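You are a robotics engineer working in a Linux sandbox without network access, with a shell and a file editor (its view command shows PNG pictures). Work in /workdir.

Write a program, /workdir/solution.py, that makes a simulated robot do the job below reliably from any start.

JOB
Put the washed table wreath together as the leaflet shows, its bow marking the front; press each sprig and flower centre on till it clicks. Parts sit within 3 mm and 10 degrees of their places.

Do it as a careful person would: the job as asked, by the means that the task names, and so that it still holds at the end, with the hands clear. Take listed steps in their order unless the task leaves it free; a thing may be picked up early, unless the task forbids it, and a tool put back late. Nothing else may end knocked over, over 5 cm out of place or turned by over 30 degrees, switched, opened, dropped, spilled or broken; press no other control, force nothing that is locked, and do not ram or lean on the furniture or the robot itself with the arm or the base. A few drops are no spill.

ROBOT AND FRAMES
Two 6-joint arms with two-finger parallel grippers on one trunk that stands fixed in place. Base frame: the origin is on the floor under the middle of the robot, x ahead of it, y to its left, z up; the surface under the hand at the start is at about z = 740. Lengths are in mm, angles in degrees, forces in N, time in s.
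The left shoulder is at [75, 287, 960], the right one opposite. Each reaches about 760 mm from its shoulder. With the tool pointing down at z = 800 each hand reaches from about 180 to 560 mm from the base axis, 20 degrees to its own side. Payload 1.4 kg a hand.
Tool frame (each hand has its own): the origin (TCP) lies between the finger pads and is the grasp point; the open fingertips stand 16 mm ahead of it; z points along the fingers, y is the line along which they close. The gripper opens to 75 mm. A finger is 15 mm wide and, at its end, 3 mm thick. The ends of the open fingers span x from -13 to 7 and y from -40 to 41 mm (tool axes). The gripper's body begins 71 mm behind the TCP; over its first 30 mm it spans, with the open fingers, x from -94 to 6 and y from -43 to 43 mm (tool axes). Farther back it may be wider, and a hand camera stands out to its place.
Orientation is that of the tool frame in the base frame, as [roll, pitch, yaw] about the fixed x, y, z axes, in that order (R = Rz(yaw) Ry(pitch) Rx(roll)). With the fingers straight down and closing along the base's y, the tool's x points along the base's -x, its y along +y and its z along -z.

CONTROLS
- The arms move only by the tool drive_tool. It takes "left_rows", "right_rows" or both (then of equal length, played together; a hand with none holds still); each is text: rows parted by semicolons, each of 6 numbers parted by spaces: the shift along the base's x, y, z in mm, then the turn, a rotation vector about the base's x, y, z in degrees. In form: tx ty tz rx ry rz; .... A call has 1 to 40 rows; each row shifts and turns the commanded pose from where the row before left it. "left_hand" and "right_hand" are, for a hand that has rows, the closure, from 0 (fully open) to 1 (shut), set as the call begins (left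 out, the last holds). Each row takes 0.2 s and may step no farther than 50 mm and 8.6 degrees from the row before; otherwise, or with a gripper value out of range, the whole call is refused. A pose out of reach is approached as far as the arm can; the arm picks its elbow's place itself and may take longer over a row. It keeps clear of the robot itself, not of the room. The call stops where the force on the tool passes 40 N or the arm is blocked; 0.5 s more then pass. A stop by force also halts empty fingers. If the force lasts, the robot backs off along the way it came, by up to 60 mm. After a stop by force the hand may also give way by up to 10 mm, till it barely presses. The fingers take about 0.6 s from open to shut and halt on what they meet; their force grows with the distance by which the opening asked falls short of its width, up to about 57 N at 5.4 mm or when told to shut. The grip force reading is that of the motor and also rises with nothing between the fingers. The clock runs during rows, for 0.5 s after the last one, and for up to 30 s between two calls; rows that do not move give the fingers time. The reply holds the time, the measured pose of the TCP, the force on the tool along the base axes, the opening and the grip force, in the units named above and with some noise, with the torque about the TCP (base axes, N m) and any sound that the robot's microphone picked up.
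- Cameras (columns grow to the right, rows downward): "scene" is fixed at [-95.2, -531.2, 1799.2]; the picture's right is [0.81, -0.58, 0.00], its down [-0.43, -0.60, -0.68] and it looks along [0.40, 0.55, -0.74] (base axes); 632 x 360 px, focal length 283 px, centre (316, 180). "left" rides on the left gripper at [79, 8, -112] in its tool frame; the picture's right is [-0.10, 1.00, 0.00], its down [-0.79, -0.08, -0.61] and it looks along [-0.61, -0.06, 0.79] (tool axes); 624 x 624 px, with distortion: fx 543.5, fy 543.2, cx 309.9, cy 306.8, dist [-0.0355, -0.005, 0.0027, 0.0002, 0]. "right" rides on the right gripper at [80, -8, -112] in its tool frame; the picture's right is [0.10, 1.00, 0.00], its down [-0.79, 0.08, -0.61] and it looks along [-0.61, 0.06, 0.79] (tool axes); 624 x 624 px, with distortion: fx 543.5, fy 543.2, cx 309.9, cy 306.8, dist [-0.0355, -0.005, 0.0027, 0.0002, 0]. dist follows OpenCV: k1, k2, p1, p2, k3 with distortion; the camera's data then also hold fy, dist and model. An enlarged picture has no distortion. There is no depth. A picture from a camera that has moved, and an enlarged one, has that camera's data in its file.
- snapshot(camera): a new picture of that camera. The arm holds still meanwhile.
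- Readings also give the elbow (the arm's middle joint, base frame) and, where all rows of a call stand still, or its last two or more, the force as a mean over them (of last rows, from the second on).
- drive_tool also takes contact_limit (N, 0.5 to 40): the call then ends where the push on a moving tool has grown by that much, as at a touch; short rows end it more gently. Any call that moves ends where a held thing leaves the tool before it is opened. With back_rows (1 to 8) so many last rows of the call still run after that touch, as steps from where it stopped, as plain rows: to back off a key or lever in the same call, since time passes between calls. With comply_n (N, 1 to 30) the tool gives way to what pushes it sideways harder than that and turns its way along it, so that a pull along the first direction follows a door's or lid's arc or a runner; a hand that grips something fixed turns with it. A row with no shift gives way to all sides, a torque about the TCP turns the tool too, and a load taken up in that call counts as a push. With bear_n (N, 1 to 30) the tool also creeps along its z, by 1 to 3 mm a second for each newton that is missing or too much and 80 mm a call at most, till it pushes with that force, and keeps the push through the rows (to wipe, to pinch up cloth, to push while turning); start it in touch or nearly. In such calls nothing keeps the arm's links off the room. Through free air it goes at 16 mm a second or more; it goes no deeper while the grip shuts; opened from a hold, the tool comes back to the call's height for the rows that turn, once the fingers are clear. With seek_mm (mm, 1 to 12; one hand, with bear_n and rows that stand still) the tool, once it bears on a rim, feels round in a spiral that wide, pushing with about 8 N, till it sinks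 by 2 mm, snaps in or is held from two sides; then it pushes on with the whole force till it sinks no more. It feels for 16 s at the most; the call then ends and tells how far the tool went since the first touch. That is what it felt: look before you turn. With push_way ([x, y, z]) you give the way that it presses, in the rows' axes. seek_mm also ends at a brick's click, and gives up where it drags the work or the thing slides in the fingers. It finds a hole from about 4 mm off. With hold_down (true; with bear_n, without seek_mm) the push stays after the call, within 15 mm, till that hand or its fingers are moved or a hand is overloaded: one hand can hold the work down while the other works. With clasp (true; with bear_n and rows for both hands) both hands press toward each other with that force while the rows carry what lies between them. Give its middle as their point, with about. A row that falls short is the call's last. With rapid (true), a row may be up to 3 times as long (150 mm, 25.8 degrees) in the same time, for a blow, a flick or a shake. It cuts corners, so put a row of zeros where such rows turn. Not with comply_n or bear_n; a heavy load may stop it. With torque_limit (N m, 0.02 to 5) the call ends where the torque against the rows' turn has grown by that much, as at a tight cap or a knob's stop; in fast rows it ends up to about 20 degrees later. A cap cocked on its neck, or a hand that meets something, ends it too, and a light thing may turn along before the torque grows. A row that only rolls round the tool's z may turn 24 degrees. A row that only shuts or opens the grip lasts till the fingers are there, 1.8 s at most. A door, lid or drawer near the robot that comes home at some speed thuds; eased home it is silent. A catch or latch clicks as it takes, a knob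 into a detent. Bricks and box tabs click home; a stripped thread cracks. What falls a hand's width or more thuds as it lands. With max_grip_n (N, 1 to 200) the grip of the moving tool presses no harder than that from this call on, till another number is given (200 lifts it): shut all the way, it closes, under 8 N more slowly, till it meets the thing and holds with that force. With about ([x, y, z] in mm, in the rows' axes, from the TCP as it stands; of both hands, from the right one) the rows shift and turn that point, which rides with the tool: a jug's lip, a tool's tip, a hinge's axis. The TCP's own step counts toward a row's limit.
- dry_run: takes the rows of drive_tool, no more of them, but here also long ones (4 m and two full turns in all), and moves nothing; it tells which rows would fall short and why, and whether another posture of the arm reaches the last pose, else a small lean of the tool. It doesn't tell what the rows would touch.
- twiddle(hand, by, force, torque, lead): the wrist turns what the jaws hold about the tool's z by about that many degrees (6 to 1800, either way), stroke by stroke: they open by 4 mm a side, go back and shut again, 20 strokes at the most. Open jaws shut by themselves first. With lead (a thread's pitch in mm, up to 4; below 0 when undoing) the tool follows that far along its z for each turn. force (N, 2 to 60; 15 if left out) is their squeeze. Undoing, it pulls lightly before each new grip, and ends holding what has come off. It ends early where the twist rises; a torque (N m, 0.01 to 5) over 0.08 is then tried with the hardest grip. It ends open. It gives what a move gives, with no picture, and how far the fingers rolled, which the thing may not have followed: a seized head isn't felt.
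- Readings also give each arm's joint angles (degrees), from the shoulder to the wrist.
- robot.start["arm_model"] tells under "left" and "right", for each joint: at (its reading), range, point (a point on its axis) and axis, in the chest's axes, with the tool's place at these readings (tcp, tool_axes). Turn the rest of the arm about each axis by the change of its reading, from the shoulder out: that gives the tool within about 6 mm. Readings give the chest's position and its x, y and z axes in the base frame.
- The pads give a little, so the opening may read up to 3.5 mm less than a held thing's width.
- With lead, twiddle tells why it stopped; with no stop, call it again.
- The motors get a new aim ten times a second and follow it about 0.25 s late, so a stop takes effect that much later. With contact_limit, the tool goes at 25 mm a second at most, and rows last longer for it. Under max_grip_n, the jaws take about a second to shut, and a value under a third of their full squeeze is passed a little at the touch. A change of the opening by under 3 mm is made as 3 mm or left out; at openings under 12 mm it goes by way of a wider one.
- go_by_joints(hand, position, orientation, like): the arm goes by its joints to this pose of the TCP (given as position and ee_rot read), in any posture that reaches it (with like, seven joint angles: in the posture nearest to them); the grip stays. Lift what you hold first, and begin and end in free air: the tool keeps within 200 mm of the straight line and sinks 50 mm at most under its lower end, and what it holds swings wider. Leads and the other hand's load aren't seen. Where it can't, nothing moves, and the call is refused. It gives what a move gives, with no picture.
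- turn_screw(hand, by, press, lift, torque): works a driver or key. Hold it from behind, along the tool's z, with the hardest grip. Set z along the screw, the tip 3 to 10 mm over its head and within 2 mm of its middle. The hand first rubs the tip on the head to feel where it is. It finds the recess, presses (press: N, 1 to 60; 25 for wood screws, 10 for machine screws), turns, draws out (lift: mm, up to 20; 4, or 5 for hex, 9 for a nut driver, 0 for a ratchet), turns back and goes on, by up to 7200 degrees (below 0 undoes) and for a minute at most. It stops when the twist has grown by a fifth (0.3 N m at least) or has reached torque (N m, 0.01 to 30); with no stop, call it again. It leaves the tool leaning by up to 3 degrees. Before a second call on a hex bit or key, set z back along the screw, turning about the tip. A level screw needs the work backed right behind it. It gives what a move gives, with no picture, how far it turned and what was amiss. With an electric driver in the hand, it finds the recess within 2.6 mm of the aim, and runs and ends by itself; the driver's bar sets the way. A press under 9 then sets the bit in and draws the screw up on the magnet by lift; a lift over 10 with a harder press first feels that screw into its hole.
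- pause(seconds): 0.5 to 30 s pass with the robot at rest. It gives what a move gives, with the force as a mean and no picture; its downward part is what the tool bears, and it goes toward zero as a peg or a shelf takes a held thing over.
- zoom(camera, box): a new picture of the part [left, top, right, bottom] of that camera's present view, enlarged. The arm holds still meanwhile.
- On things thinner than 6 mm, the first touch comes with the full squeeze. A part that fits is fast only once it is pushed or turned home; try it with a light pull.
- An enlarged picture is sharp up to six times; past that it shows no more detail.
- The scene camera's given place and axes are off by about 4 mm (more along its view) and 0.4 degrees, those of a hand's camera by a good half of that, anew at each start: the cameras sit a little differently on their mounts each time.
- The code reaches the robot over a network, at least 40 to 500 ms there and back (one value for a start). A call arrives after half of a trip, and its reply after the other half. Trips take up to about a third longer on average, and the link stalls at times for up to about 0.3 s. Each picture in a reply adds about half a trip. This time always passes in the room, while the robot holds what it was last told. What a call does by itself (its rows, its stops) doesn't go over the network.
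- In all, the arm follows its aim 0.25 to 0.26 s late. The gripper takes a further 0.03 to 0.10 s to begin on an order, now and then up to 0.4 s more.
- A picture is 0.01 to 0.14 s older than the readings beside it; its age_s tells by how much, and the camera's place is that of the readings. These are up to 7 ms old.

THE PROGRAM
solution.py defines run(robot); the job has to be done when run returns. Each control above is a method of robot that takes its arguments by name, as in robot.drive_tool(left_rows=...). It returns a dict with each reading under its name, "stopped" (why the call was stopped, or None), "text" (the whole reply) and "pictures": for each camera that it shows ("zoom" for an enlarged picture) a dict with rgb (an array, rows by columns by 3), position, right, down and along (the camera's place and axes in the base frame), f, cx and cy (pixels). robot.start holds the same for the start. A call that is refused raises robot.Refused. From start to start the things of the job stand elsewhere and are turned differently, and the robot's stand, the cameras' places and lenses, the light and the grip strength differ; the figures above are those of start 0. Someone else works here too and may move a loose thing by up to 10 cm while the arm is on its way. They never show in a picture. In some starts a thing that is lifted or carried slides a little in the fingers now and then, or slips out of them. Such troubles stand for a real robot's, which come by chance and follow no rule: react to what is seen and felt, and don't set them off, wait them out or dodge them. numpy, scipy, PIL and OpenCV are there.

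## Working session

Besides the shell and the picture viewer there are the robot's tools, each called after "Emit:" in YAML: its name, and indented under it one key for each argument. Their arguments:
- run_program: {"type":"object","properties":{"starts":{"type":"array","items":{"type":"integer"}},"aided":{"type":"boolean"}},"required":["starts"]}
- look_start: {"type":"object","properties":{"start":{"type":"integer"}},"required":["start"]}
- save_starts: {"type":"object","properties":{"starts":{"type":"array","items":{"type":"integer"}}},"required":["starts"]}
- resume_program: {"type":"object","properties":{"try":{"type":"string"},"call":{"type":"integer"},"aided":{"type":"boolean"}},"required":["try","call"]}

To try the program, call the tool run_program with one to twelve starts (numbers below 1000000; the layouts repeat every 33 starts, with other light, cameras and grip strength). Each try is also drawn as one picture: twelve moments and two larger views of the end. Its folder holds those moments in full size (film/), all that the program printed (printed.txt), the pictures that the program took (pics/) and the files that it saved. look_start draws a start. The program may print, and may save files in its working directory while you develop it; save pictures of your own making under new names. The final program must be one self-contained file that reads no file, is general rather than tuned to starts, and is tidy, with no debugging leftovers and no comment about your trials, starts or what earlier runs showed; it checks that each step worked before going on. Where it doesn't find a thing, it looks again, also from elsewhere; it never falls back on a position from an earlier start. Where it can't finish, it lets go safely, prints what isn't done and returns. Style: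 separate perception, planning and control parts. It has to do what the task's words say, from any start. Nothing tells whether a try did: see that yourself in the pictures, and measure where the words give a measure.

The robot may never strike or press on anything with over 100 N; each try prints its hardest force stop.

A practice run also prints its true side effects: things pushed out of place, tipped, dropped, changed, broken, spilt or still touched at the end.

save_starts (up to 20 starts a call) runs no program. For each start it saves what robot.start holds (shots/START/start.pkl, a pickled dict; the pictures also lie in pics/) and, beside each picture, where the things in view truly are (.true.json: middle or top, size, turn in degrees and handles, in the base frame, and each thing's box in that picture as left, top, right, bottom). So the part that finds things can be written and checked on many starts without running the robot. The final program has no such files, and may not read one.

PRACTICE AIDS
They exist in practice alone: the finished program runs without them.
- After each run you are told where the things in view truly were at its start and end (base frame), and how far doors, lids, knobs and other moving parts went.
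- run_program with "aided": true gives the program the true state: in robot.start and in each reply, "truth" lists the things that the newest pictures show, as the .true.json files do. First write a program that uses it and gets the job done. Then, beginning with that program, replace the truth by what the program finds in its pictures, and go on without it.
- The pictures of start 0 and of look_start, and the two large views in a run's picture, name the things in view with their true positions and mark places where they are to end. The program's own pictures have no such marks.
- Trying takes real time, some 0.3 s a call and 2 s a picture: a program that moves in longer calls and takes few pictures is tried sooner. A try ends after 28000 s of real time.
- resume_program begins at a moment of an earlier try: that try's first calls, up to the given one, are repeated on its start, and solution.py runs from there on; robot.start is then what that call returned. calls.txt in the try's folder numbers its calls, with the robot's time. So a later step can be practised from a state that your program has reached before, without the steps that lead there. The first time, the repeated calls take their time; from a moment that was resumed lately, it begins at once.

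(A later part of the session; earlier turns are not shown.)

```bash
cd /workdir && cat src/00_head.py src/10_geometry.py src/20_model.py
```

```text
"""Puts the table wreath together: candle, berry sprigs, leaf sprigs, flowers, flower centres."""

import re
from collections import Counter
from contextlib import suppress
from copy import copy
from dataclasses import dataclass, field
from functools import cached_property, lru_cache, partial
from itertools import product

import cv2
import numpy as np
from scipy.ndimage import map_coordinates
from scipy.optimize import least_squares
from scipy.spatial import cKDTree
from scipy.spatial.transform import Rotation

# ======================================================================================
# GEOMETRY (mm and degrees; a pose is a 4 x 4 matrix, and most helpers take stacks)
# ======================================================================================

X, Y, Z = np.eye(3)
HANDS = ("left", "right")


def other_hand(hand):
    return HANDS[1 - HANDS.index(hand)]


def unit(v):
    v = np.asarray(v, float)
    return v / np.maximum(np.linalg.norm(v, axis=-1, keepdims=True), 1e-9)


def norm(v):
    return np.linalg.norm(v, axis=-1)


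def heading(deg):
    """Level unit vectors at these angles from x."""
    a = np.radians(deg)
    return np.stack([np.cos(a), np.sin(a), np.zeros_like(a)], -1)


def bearing(v):
    """The angle from x at which a vector points, as seen from above."""
    return np.degrees(np.arctan2(v[..., 1], v[..., 0]))


def angle_between(a, b):
    return np.degrees(np.arccos(np.clip((unit(a) * unit(b)).sum(-1), -1, 1)))


def turn(axis, deg):
    """Rotation matrices about one axis."""
    x, y, z = unit(axis)
    cross = np.array([[0, -z, y], [z, 0, -x], [-y, x, 0]])
    a = np.radians(np.asarray(deg, float))[..., None, None]
    return np.eye(3) + np.sin(a) * cross + (1 - np.cos(a)) * (cross @ cross)


def from_rotvec(v):
    return Rotation.from_rotvec(v, degrees=True).as_matrix()


def to_rotvec(matrix):
    return Rotation.from_matrix(matrix).as_rotvec(degrees=True)


def pose(position=(0, 0, 0), rotation=np.eye(3)):
    position, rotation = np.asarray(position, float), np.asarray(rotation, float)
    out = np.zeros(np.broadcast_shapes(position.shape[:-1], rotation.shape[:-2]) + (4, 4))
    out[..., :3, :3], out[..., :3, 3], out[..., 3, 3] = rotation, position, 1
    return out


def inverse(frame):
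    back = np.swapaxes(frame[..., :3, :3], -1, -2)
    return pose(-(back @ frame[..., :3, 3:])[..., 0], back)


def apply(frame, points):
    """Points (n, 3) or one point, given in a frame (or in each of a stack), in the outer frame."""
    points = np.asarray(points, float)
    if points.ndim == 1:
        return frame[..., :3, :3] @ points + frame[..., :3, 3]
    return points @ np.swapaxes(frame[..., :3, :3], -1, -2) + frame[..., None, :3, 3]


def shifted(frame, step):
    return pose(frame[..., :3, 3] + step, frame[..., :3, :3])


def nudged(frame, six):
    """The frame shifted and turned by six numbers in its own axes."""
    return frame @ pose(six[:3], from_rotvec(six[3:6]))


def tool_down(yaw, pitch=0.0, lean=0.0):
    """Fingers down, the camera's side facing away from yaw; pitch tips the fingers toward yaw."""
    return turn(Z, yaw) @ turn(X, lean) @ turn(Y, -np.asarray(pitch, float)) @ np.diag([-1.0, 1.0, -1.0])


class Kinematics:
    """Closed-form kinematics of one arm: yaw, three parallel pitches, wrist yaw and roll."""

    JOINTS = [0, 1, 3, 4, 5, 6]
    STRAIGHT = np.array([0.0, 0.0, 90.0, 0.0, 90.0, 0.0])

    def __init__(self, start, hand):
        model = start["arm_model"][hand]
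        chest = pose(start["chest position"], np.array(start["chest axes"]).T)
        at = np.array(model["at"])[self.JOINTS]
        axes = unit(np.array(model["axis"])[self.JOINTS])
        points = np.array(model["point"], float)[self.JOINTS]
        tool = pose(model["tcp"], Rotation.from_matrix(np.array(model["tool_axes"]).T).as_matrix())
        self.start_tool = chest @ tool
        self.limits = np.array(model["range"])[self.JOINTS]
        moved = pose()
        for i in range(6):
            spin = turn(axes[i], self.STRAIGHT[i] - at[i])
            step = pose(points[i] - spin @ points[i], spin)
            points[i], axes[i] = apply(moved, points[i]), moved[:3, :3] @ axes[i]
            moved = moved @ step
        self.signs = np.sign([axes[0, 2], 1, 1, 1, axes[4, 2], axes[5, 0]])
        self.base = apply(chest, [points[0, 0], points[0, 1], points[1, 2]])
        self.shoulder = (points[1, 0] - points[0, 0]) * X
        self.upper, self.fore = (points[2] - points[1]) * [0, 0, 1], (points[3] - points[2]) * [1, 0, 1]
        self.wrist = (points[4, 0] - points[3, 0]) * X
        self.tool_offset = ((moved @ tool)[:3, 3] - points[3] - self.wrist) * [1, 0, 1]
        self.tool_axes = np.array([[0.0, 0, 1], [0, 1, 0], [-1, 0, 0]])

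    def chain(self, joints):
        """The tool's pose, and the shoulder, elbow, wrist pitch and wrist yaw points."""
        a = (np.asarray(joints, float) - self.STRAIGHT) * self.signs
        plane = turn(Z, a[..., 0])
        pitch = np.cumsum(a[..., 1:4], -1)
        links = [plane @ turn(Y, pitch[..., i]) for i in range(3)]
        points = [self.base + plane @ self.shoulder]
        for link, vector in zip(links, (self.upper, self.fore, self.wrist)):
            points.append(points[-1] + link @ vector)
        hand = links[2] @ turn(Z, a[..., 4]) @ turn(X, a[..., 5])
        return pose(points[-1] + hand @ self.tool_offset, hand @ self.tool_axes), np.stack(points, -2)

    def forward(self, joints):
        return self.chain(joints)[0]

    def inverse(self, tool):
        """Joint angles for the pose; NaN where it lies beyond the arm's length."""
        hand = tool[..., :3, :3] @ self.tool_axes.T
        wrist = tool[..., :3, 3] - hand @ self.tool_offset - self.base
        yaw = bearing(wrist)
        local = turn(Z, -yaw) @ hand
        swing = np.degrees(np.arcsin(np.clip(local[..., 1, 0], -1, 1)))
        pitch = np.degrees(np.arctan2(-local[..., 2, 0], local[..., 0, 0]))
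        roll = np.degrees(np.arctan2(-local[..., 1, 2], local[..., 1, 1]))
        out = norm(wrist[..., :2]) - self.shoulder[0] - self.wrist[0] * np.cos(np.radians(pitch))
        up = wrist[..., 2] + self.wrist[0] * np.sin(np.radians(pitch))
        upper, fore, span = norm(self.upper), norm(self.fore), np.hypot(out, up)
        with np.errstate(invalid="ignore"):
            bend = np.degrees(np.arccos((span**2 - upper**2 - fore**2) / (2 * upper * fore)))
            lift = np.degrees(np.arccos((span**2 + upper**2 - fore**2) / (2 * upper * span)))
        shoulder = np.degrees(np.arctan2(out, up)) - lift
        elbow = bend - np.degrees(np.arctan2(self.fore[0], self.fore[2]))
        return np.stack([yaw, shoulder, elbow, pitch - shoulder - elbow, swing, roll], -1) * self.signs + self.STRAIGHT

    def margin(self, joints):
        """Degrees to the nearest joint limit, the stretched elbow included."""
        low = self.limits[:, 0].copy()
        low[2] = max(low[2], 28.0)
        low[4] = max(low[4], 14.0)
        high = np.minimum(self.limits[:, 1], [180, 180, 180, 180, 166, 180])
        return np.nan_to_num(np.minimum(joints - low, high - joints).min(-1), nan=-99.0)

    def jacobian(self, joints):
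        """The tool's shift (mm) and turn (degrees) per degree of each joint."""
        here, there = self.forward(joints), self.forward(joints + 0.01 * np.eye(6))
        return np.hstack([there[:, :3, 3] - here[:3, 3], to_rotvec(there[:, :3, :3] @ here[:3, :3].T)]).T / 0.01


class View:
    """One picture with its lens and the pose that the camera is believed to have."""

    def __init__(self, picture):
        self.rgb = np.asarray(picture["rgb"])
        axes = np.array([picture["right"], picture["down"], picture["along"]], float).T
        self.stated = pose(picture["position"], Rotation.from_matrix(axes).as_matrix())
        self.pose = self.stated
        self.focal = np.array([picture["f"], picture.get("fy", picture["f"])], float)
        self.middle = np.array([picture["cx"], picture["cy"]], float) - 0.5
        self.distortion = np.array(picture.get("dist", np.zeros(5)), float)
        self.size = np.array(self.rgb.shape[1::-1])
        self.arm, self.joints, self.hidden = None, None, None

    @cached_property
    def labels(self):
        return label_colours(self)

    @property
    def eye(self):
        return self.pose[:3, 3]

    def project(self, points, camera=None):
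        camera = self.pose if camera is None else camera
        local = (np.asarray(points, float) - camera[:3, 3]) @ camera[:3, :3]
        depth = np.maximum(local[..., 2], 1.0)
        x, y = np.clip(local[..., 0] / depth, -1.6, 1.6), np.clip(local[..., 1] / depth, -1.6, 1.6)
        k1, k2, p1, p2, k3 = self.distortion
        r2 = x * x + y * y
        gain = 1 + r2 * (k1 + r2 * (k2 + r2 * k3))
        bent = np.stack([x * gain + 2 * p1 * x * y + p2 * (r2 + 2 * x * x),
                         y * gain + p1 * (r2 + 2 * y * y) + 2 * p2 * x * y], -1)
        return bent * self.focal + self.middle

    def scale(self, point):
        """Pixels per millimetre at the point."""
        return self.focal[0] / max((point - self.eye) @ self.pose[:3, 2], 1.0)

    def inside(self, pixels, border=0):
        return ((pixels >= border) & (pixels <= self.size - 1 - border)).all(-1)


def sample(image, pixels):
    return map_coordinates(image, [pixels[..., 1], pixels[..., 0]], order=1, mode="nearest")


def grid(*axes):
    """All combinations of the given values, one array for each axis."""
    return [values.ravel() for values in np.meshgrid(*[np.asarray(a, float) for a in axes], indexing="ij")]


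def square_round(spot, half):
    return (spot[0] - half, spot[0] + half), (spot[1] - half, spot[1] + half)


def level_cells(area, cell, height):
    """The points (rows, columns, 3) of a level lattice over an area, given as ranges of x and y."""
    xs, ys = np.arange(*area[0], cell), np.arange(*area[1], cell)
    return np.stack(np.meshgrid(xs, ys, [height], indexing="ij"), -1)[:, :, 0]


def hoops(*rings, count=8):
    """Points on circles, each given as (height, radius)."""
    return np.vstack([radius * heading((np.arange(count) + k / 2) * 360.0 / count) + height * Z
                      for k, (height, radius) in enumerate(rings)])


def between(first, second, count):
    """Poses on the straight way from one pose to another, without the first."""
    shares = np.linspace(0, 1, count + 1)[1:, None]
    swing = to_rotvec(second[:3, :3] @ first[:3, :3].T)
    return pose(first[:3, 3] + shares * (second[:3, 3] - first[:3, 3]), from_rotvec(shares * swing) @ first[:3, :3])


class Solid:
    """A box, or a cylinder along z, given by its middle and its half sizes."""

    def __init__(self, frame, half, is_round=False):
        self.back, self.half, self.is_round = inverse(frame), np.array(half, float), is_round
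        reach = np.abs(frame[:3, :3]) @ self.half
        self.low, self.high = frame[:3, 3] - reach, frame[:3, 3] + reach

    def distance(self, points):
        beyond = np.abs(apply(self.back, points))
        if self.is_round:
            beyond = np.stack([np.hypot(beyond[:, 0], beyond[:, 1]), beyond[:, 2]], -1)
        beyond = beyond - self.half[-beyond.shape[1]:]
        return norm(np.maximum(beyond, 0)) + np.minimum(beyond.max(1), 0)


def cylinder_solid(frame, x, y, low, high, radius):
    return Solid(frame @ pose([x, y, (low + high) / 2]), (radius, radius, (high - low) / 2), True)


def box_solid(frame, xs, ys, zs):
    bounds = np.array([xs, ys, zs], float)
    return Solid(frame @ pose(bounds.mean(1)), (bounds[:, 1] - bounds[:, 0]) / 2)


def clearance(centres, radii, solids, limit=25.0):
    """For each set of balls (sets, balls, 3), the least gap to the solids, up to the limit."""
    gaps = np.full(centres.shape[:2], float(limit))
    if not gaps.size:
        return np.zeros(len(centres))
    reach = np.broadcast_to(radii, gaps.shape[1:])[:, None] + limit
    low, high = centres.min(0) - reach, centres.max(0) + reach
    for solid in solids:
        near = np.flatnonzero(((low < solid.high) & (high > solid.low)).all(1))
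        if len(near):
            found = solid.distance(centres[:, near].reshape(-1, 3)).reshape(len(centres), -1)
            gaps[:, near] = np.minimum(gaps[:, near], found - (reach[near, 0] - limit))
    return gaps.min(1)


def ball_gap(centres, radii, other_centres, other_radii):
    """The least gap between two sets of balls; either may be a stack of sets."""
    squared = ((centres**2).sum(-1)[..., :, None] + (other_centres**2).sum(-1)[..., None, :]
               - 2 * centres @ np.swapaxes(other_centres, -1, -2))
    return (np.sqrt(np.maximum(squared, 0)) - radii[:, None] - other_radii).min((-1, -2))


# ======================================================================================
# MODEL: the things of the job, the arms, and what is known of the table
# ======================================================================================

TABLE_Z = 740.0
TRAY_Z, RIM_TOP = 744.0, 752.0
TRAY_HALF = np.array([150.0, 105.0])
TRAY_PEGS = {"left": np.stack(grid((-108, -36, 36, 108), (-43, 43), [756]), 1),
             "right": np.stack(grid((31, 109), (-45, 45), [760]), 1)}

# The ring's frame lies on the floor under its middle, with x toward the bow.
PLATE_RADIUS, PLATE_TOP = 121.0, 750.0
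PEG_CIRCLE = 88.0
RING_RADIUS, RING_TOP = 104.0, 767.0
PEG_TOP, PEG_RADIUS = 779.0, 2.4
STEM_RADIUS, FLANGE_Z, FLANGE_RADIUS, STEM_TOP = 3.4, 803.0, 8.0, 818.0
FLOWER_HUB, HOLDER_TOP = 809.0, 762.0
BOW = np.stack(grid((104, 108, 112), np.arange(-16, 17, 2), (758, 762, 766)), 1)

# What the leaflet shows on the twelve pegs, anticlockwise from the bow as seen from above.
LEAFLET = ("berry", "purple", "leaf", "berry", "pink", "leaf") * 2
PEGS = PEG_CIRCLE * heading(15.0 + 30.0 * np.arange(12))
STEMS = (1, 4, 7, 10)

NAMES = {"candle": "candle", "berry": "berry sprig", "leaf": "leaf sprig", "pink": "pink flower",
         "purple": "purple flower", "centre": "flower centre"}
FAMILY = {"candle": "candle", "berry": "sprig", "leaf": "sprig", "pink": "flower",
          "purple": "flower", "centre": "centre"}

# The firm body of each part, as cylinders (bottom, top, radius) on its axis.
SHAPES = {"candle": ((0, 90, 25), (90, 107, 4)), "sprig": ((0, 14, 6.5), (14, 61, 16)),
          "flower": ((0, 8, 24),), "centre": ((0, 16, 9),)}
CROWN = hoops((15, 9), (20, 23), (37, 19), (60, 10), count=16)

# The robot's own bench, mast and shoulders, and how far out it can take things from the table.
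SHOULDER, REACH = (75.0, 287.0), 745.0
HOME = {"left": pose([270, 300, 985], tool_down(-10)), "right": pose([270, -270, 985], tool_down(15))}
STAND = [box_solid(pose(), (-150, 175), (-450, 450), (800, 890)),
         box_solid(pose(), (-110, 60), (-60, 60), (890, 1700)),
         cylinder_solid(pose(), 60, 300, 890, 1005, 66),
         cylinder_solid(pose(), 60, -300, 890, 1005, 66)]


# How far in front of the ring's middle, and how far to its right, the table's corner at the wall may be.
NEAREST_CORNER, FARTHEST_CORNER = (160.0, 640.0), (230.0, 740.0)


def room_solids(middle, surveyed, corner=NEAREST_CORNER):
    """Keep-outs: the wall at the table's right end with its towel and rail, and the leaflet till it is seen."""
    frame, (front, end) = pose(middle), corner
    found = [box_solid(frame, (-900, 600), (-900, 30 - end), (740, 1400)),
             box_solid(frame, (-900, 30 - front), (-900, 95 - end), (820, 1200)),
             box_solid(frame, (-900, 130 - front), (-900, 70 - end), (1140, 1200))]
    return found if surveyed else found + [box_solid(frame, (215, 600), (-260, 200), (740, 1040))]


def peg_cylinders(index):
    """One peg as rows of x, y, bottom, top, radius."""
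    x, y, _ = PEGS[index]
    if index not in STEMS:
        return [(x, y, RING_TOP, PEG_TOP, PEG_RADIUS)]
    return [(x, y, RING_TOP, FLANGE_Z - 0.2, STEM_RADIUS), (x, y, FLANGE_Z - 0.2, FLANGE_Z, FLANGE_RADIUS),
            (x, y, FLANGE_Z, STEM_TOP, PEG_RADIUS)]


ALL_PEGS = [cylinder for index in range(len(PEGS)) for cylinder in peg_cylinders(index)]


def cylinder_points(cylinder, count=16):
    x, y, low, high, radius = cylinder
    rim = radius * heading(np.arange(count) * 360.0 / count) + [x, y, 0]
    return np.vstack([rim + low * Z, rim + high * Z])


@dataclass(eq=False)
class Part:
    """A loose or fitted part; its frame lies in the middle of its underside, with z along its axis."""
    kind: str
    frame: np.ndarray
    views: list = field(default_factory=list)

    @property
    def family(self):
        return FAMILY[self.kind]

    @property
    def shape(self):
        return SHAPES[self.family]

    @property
    def length(self):
        return self.shape[-1][1]

    @property
    def radius(self):
        return max(radius for _, _, radius in self.shape)

    @property
    def axis(self):
        return self.frame[:3, 2]

    @property
    def middle(self):
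        return apply(self.frame, self.length / 2 * Z)

    @property
    def upright(self):
        return self.axis[2] > 0.7

    def least_opening(self, hold):
        """Fingers that shut farther than this in the hold haven't got the part between them."""
        return min(2 * self.radius, hold.width) - 7

    def fills(self, opening, hold):
        """Whether fingers that have shut to this opening have the part in the hold."""
        return self.least_opening(hold) < opening < hold.width + 2.8

    def solids(self, wider=0.0):
        return [cylinder_solid(self.frame, 0, 0, low, high, radius + wider) for low, high, radius in self.shape]

    def outline(self):
        """Point sets whose hulls cover what shows of the part."""
        pieces = [cylinder_points((0, 0) + piece, 12) for piece in self.shape]
        return [apply(self.frame, points) for points in ([pieces[0], CROWN] if self.family == "sprig" else pieces)]

    def hull(self):
        """Points on the part's rims and walls, in its own frame."""
        return np.vstack([cylinder_points((0, 0, low + inset, high - inset, radius), 12)
                          for low, high, radius in self.shape for inset in np.arange(0, (high - low) / 2 - 3, 14)])


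@dataclass(eq=False)
class Seat:
    """A part's place on the ring: where its underside belongs, and how far it slides on to get there."""
    kind: str
    spot: np.ndarray
    depth: float
    clicks: bool
    filled: bool = False
    clicked: bool = False

    @property
    def done(self):
        return self.filled and self.clicked == self.clicks

    def frame(self, ring):
        return ring @ pose(self.spot)


def leaflet_steps():
    """The seats, step by step in the leaflet's order."""
    def sprigs(kind):
        return [Seat(kind, PEGS[i] + RING_TOP * Z, PEG_TOP - RING_TOP, True) for i in range(12) if LEAFLET[i] == kind]
    return [[Seat("candle", PLATE_TOP * Z, HOLDER_TOP - PLATE_TOP, False)], sprigs("berry"), sprigs("leaf"),
            [Seat(LEAFLET[i], PEGS[i] + FLANGE_Z * Z, STEM_TOP - FLANGE_Z, False) for i in STEMS],
            [Seat("centre", PEGS[i] + FLOWER_HUB * Z, STEM_TOP - FLOWER_HUB, True) for i in STEMS]]


def finger_corners(width, side):
    """Corner points (tool frame) of the thin front and of the thick root of one finger."""
    def slab(z, x_low, thickness):
        return [(x, side * (width / 2 + y), z) for x in (x_low, 6.5) for y in (0, thickness)]
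    waist = slab(-18, -39, 8)
    return np.array(slab(16, -6.5, 3) + waist, float), np.array(waist + slab(-50, -86, 28) + slab(-72, -86, 28), float)


@lru_cache(maxsize=None)
def gripper_balls(hand, width):
    """The gripper with its camera as balls in the tool frame: centres and radii."""
    finger_rows = ((14.5, -8, 1.5, 4), (11, -12, 1.7, 5), (7, -16, 2, 5), (2, -21, 2.3, 5), (-4, -27, 2.7, 6),
                   (-10, -33, 3.2, 6), (-17, -41, 4.2, 6), (-25, -50, 6, 6), (-35, -64, 9, 5), (-47, -84, 13, 5),
                   (-60, -88, 14, 5))
    balls = [(x, side * (width / 2 + radius), z, radius) for z, x_low, radius, count in finger_rows
             for x in np.linspace(x_low + radius, 7.5 - radius, count) for side in (-1, 1)]
    balls += [(x, y, -85, 15) for x in (-80, -56, -32, -9) for y in (-30, 0, 30)]
    balls += [(-44, 0, z, 37) for z in (-118, -148, -178)]
    aside = 8 if hand == "left" else -8
    balls += [(x, aside * x / 85, -123, 7) for x in range(0, 70, 11)] + [(85, aside, -122, 20)]
    return np.array(balls, float)[:, :3], np.array(balls, float)[:, 3]


class Arm:
    """What is known of one arm. Joint angles are given as the motors read them, less the play in the gears."""

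    STIFFNESS = np.array([80.0, 80, 80, 10, 10, 10])
    USUAL_ERRORS = np.array([0.5, 0.6, 0.5, 2, 1.5, 3, 1.5, 1.5, 2, 0.15, 0.15, 0.15, 8, 3, 2.5, 0.2, 1.0])
    BERTH = 14.0

    def __init__(self, start, hand):
        self.hand = hand
        self.kinematics = Kinematics(start, hand)
        self.stated_mount = inverse(self.kinematics.start_tool) @ View(start["pictures"][hand]).stated
        self.set_errors(0 * self.USUAL_ERRORS)
        self.play = np.zeros(6)
        self.white = np.full(3, 180.0)
        self.held, self.hold, self.in_hand = None, None, None
        self.take_in(start)

    def set_errors(self, values):
        """Six joint zeros, the camera's seat on the gripper, and the shoulder's shift and lean."""
        base = pose(self.kinematics.base)
        self.offsets = values[:6]
        self.mount = nudged(self.stated_mount, values[6:12])
        self.seat = nudged(base, np.r_[values[12:], 0]) @ inverse(base)

    def take_in(self, reply):
        rotation = Rotation.from_euler("xyz", reply[self.hand + "_ee_rot"], degrees=True).as_matrix()
        self.joints = self.kinematics.inverse(pose(reply[self.hand + "_position"], rotation)) - self.play
        self.width = reply[self.hand + "_width"]
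        self.force = np.array(reply[self.hand + "_force"])
        if self.held:
            self.held.frame = self.tool @ self.in_hand

    def grasp(self, part, hold):
        """The fingers have shut on the part: they centre it between them, and leave it be in their plane."""
        meant = inverse(hold.tools(0.0))
        aside = apply(inverse(self.tool), part.middle) - apply(meant, part.length / 2 * Z)
        self.held, self.hold, part.views = part, hold, []
        self.place_in_hand(shifted(meant, aside * [1, 0, 1]))

    def place_in_hand(self, in_hand):
        self.in_hand, self.held.frame = in_hand, self.tool @ in_hand

    def release(self):
        part, self.held = self.held, None
        return part

    def bend(self, joints):
        """What the joints' zeros and the links' weight add to the readings."""
        angles = np.radians(joints - Kinematics.STRAIGHT)
        pitch, none = angles[..., 1:4].sum(-1), 0 * angles[..., 0]
        return self.offsets + np.stack([none, 0.37 * np.sin(angles[..., 1]), none, 0.86 * np.cos(pitch),
                                        -0.69 * np.sin(pitch) * np.sin(angles[..., 4]), none], -1)

    def tool_at(self, joints):
        return self.seat @ self.kinematics.forward(joints + self.bend(joints))

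    def solve(self, tool):
        joints = self.kinematics.inverse(inverse(self.seat) @ tool)
        return joints - self.bend(joints - self.bend(joints))

    def margin(self, joints):
        return self.kinematics.margin(joints)

    def yielding(self, joints, point):
        """The joints are springs (N m per radian): by how many degrees each has to be commanded
        past the posture for each newton with which the point is to push straight down."""
        jacobian = self.kinematics.jacobian(joints)
        rise = np.degrees(jacobian[2]) + np.cross(jacobian[3:].T, point - self.tool_at(joints)[:3, 3])[:, 2]
        return -np.degrees(rise / 1000 / self.STIFFNESS)

    @property
    def home(self):
        return self.solve(HOME[self.hand])

    @property
    def tool(self):
        return self.tool_at(self.joints)

    def link_balls(self, joints):
        """The forearm and the wrist as balls."""
        tool, points = self.kinematics.chain(joints + self.offsets)
        tool, points = self.seat @ tool, apply(self.seat, points)
        elbow, pitch, swing = points[..., 1:2, :], points[..., 2:3, :], points[..., 3:4, :]
        outer = np.cross(tool[..., None, :3, 2], unit(np.cross(pitch - elbow, pitch - points[..., :1, :])))
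        forearm = elbow + (pitch - elbow) * np.linspace(0, 1, 6)[:, None]
        centres = np.concatenate([forearm, swing, swing + 45 * unit(outer), swing - 45 * unit(outer)], -2)
        return centres, np.full(9, 46.0)

    def balls(self, joints, width, loaded=False):
        """The arm and its gripper as balls; if loaded, with what it holds, and room for that to slide down."""
        tool, (centres, radii) = self.tool_at(joints), gripper_balls(self.hand, round(width))
        groups = [(apply(tool, centres), radii), self.link_balls(joints)]
        if loaded and self.held:
            load = apply(tool @ self.in_hand, self.held.hull())
            groups += [(load - share * self.held.length * Z, np.zeros(load.shape[-2])) for share in (0, 0.28)]
        return np.concatenate([centres for centres, _ in groups], -2), np.concatenate([radii for _, radii in groups])

    def own_gap(self, joints):
        """How far the camera and the gripper stay from the arm's own upper arm."""
        tool, points = self.kinematics.chain(joints)
        upper = points[..., :1, :] + (points[..., 1:2, :] - points[..., :1, :]) * np.linspace(0, 0.8, 6)[:, None]
        hand = apply(tool, [(85, 0, -122), (-44, 0, -100), (0, 0, 0)])
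        return ball_gap(hand, np.array([24.0, 60, 30]), upper, np.full(6, 42.0))

    def solids(self, joints=None, width=None):
        """The arm as an obstacle, with what it holds, and with the berth that the robot itself gives its links."""
        joints = self.joints if joints is None else joints
        tool, side = self.tool_at(joints), (width or self.width) / 2
        found = [box_solid(tool, (-42, 10), (-side - 12, side + 12), (-20, 19)),
                 box_solid(tool, (-96, 10), (-side - 32, side + 32), (-72, -20)),
                 box_solid(tool, (-96, 10), (-48, 48), (-200, -72)),
                 box_solid(tool, (0, 108), (-30, 30), (-145, -99))]
        centres, radii = self.link_balls(joints)
        found += [cylinder_solid(pose(centre), 0, 0, -radius, radius, radius)
                  for centre, radius in zip(centres, radii + self.BERTH)]
        return found + (Part(self.held.kind, tool @ self.in_hand).solids() if self.held else [])


class World:
    """What is known of the table: the ring, the trays, the loose parts and the fitted ones."""

    def __init__(self):
        self.ring = None
        self.middle = None
        self.room, self.clutter = [], []
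        self.trays, self.tray_pegs = [], []
        self.loose = []
        self.bare = np.zeros((0, 3))
        self.steps = leaflet_steps()
        self.surveyed = False

    @property
    def seats(self):
        return [seat for step in self.steps for seat in step]

    @property
    def fitted(self):
        return [Part(seat.kind, seat.frame(self.ring)) for seat in self.seats if seat.filled]

    def bare_pegs(self):
        """What still shows of the pegs, as cylinders in the ring's frame."""
        tops = [seat.spot + SHAPES[FAMILY[seat.kind]][0][1] * Z for seat in self.seats if seat.filled]
        found = []
        for x, y, low, high, radius in ALL_PEGS:
            low = max([low] + [top[2] for top in tops if np.hypot(top[0] - x, top[1] - y) < 1])
            found += [(x, y, low, high, radius)] if high > low else []
        return found

    def wanted(self):
        """How many parts of each kind are still to be fitted."""
        return Counter(seat.kind for seat in self.seats if not seat.filled)

    @property
    def complete(self):
        """Whether all the parts that are still wanted have been found."""
        return Counter(part.kind for part in self.loose) == self.wanted()

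    def floor(self, point):
        """The height of what a part rests on at this spot."""
        inside = [(np.abs(apply(inverse(tray), point)[:2]) < TRAY_HALF).all() for tray in self.trays]
        return TRAY_Z if any(inside) else TABLE_Z

    def part_solids(self, without=None):
        return [solid for part in self.loose if part is not without for solid in part.solids()]

    def fixtures(self):
        """The ring with what is on it, and the trays' rims and pegs."""
        found = [solid for part in self.fitted for solid in part.solids()]
        if self.ring is not None:
            found += [cylinder_solid(self.ring, 0, 0, TABLE_Z, PLATE_TOP, PLATE_RADIUS),
                      cylinder_solid(self.ring, 0, 0, TABLE_Z, RING_TOP, RING_RADIUS)]
            found += [cylinder_solid(self.ring, *cylinder) for cylinder in ALL_PEGS]
        x, y = TRAY_HALF
        found += [box_solid(tray, xs, ys, (TABLE_Z, RIM_TOP)) for tray in self.trays for xs, ys in
                  (((-x, 6 - x), (-y, y)), ((x - 6, x), (-y, y)), ((-x, x), (-y, 6 - y)), ((-x, x), (y - 6, y)))]
        return found + [cylinder_solid(pose(), x, y, TRAY_Z, top, PEG_RADIUS) for x, y, top in self.tray_pegs]

    def floors(self):
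        """The table's top and the trays' bottoms. Till the table has been seen, anything may stand on it."""
        table = box_solid(pose(), (0, 2000), (-2000, 2000), (0, TABLE_Z if self.surveyed else 858))
        return [table] + [Solid(shifted(tray, TABLE_Z * Z), np.r_[TRAY_HALF, TRAY_Z - TABLE_Z]) for tray in self.trays]

    def groups(self, without=None):
        """All solids, as the floors, the fixtures, the loose parts and the surroundings."""
        return [self.floors(), self.fixtures(), self.part_solids(without), STAND + self.room + self.clutter]

    def solids(self):
        return sum(self.groups(), [])
```

```bash
cd /workdir && cp solution.py old/final_b.py && cp -r src old/src_final_b
```

```text
(no output)
```

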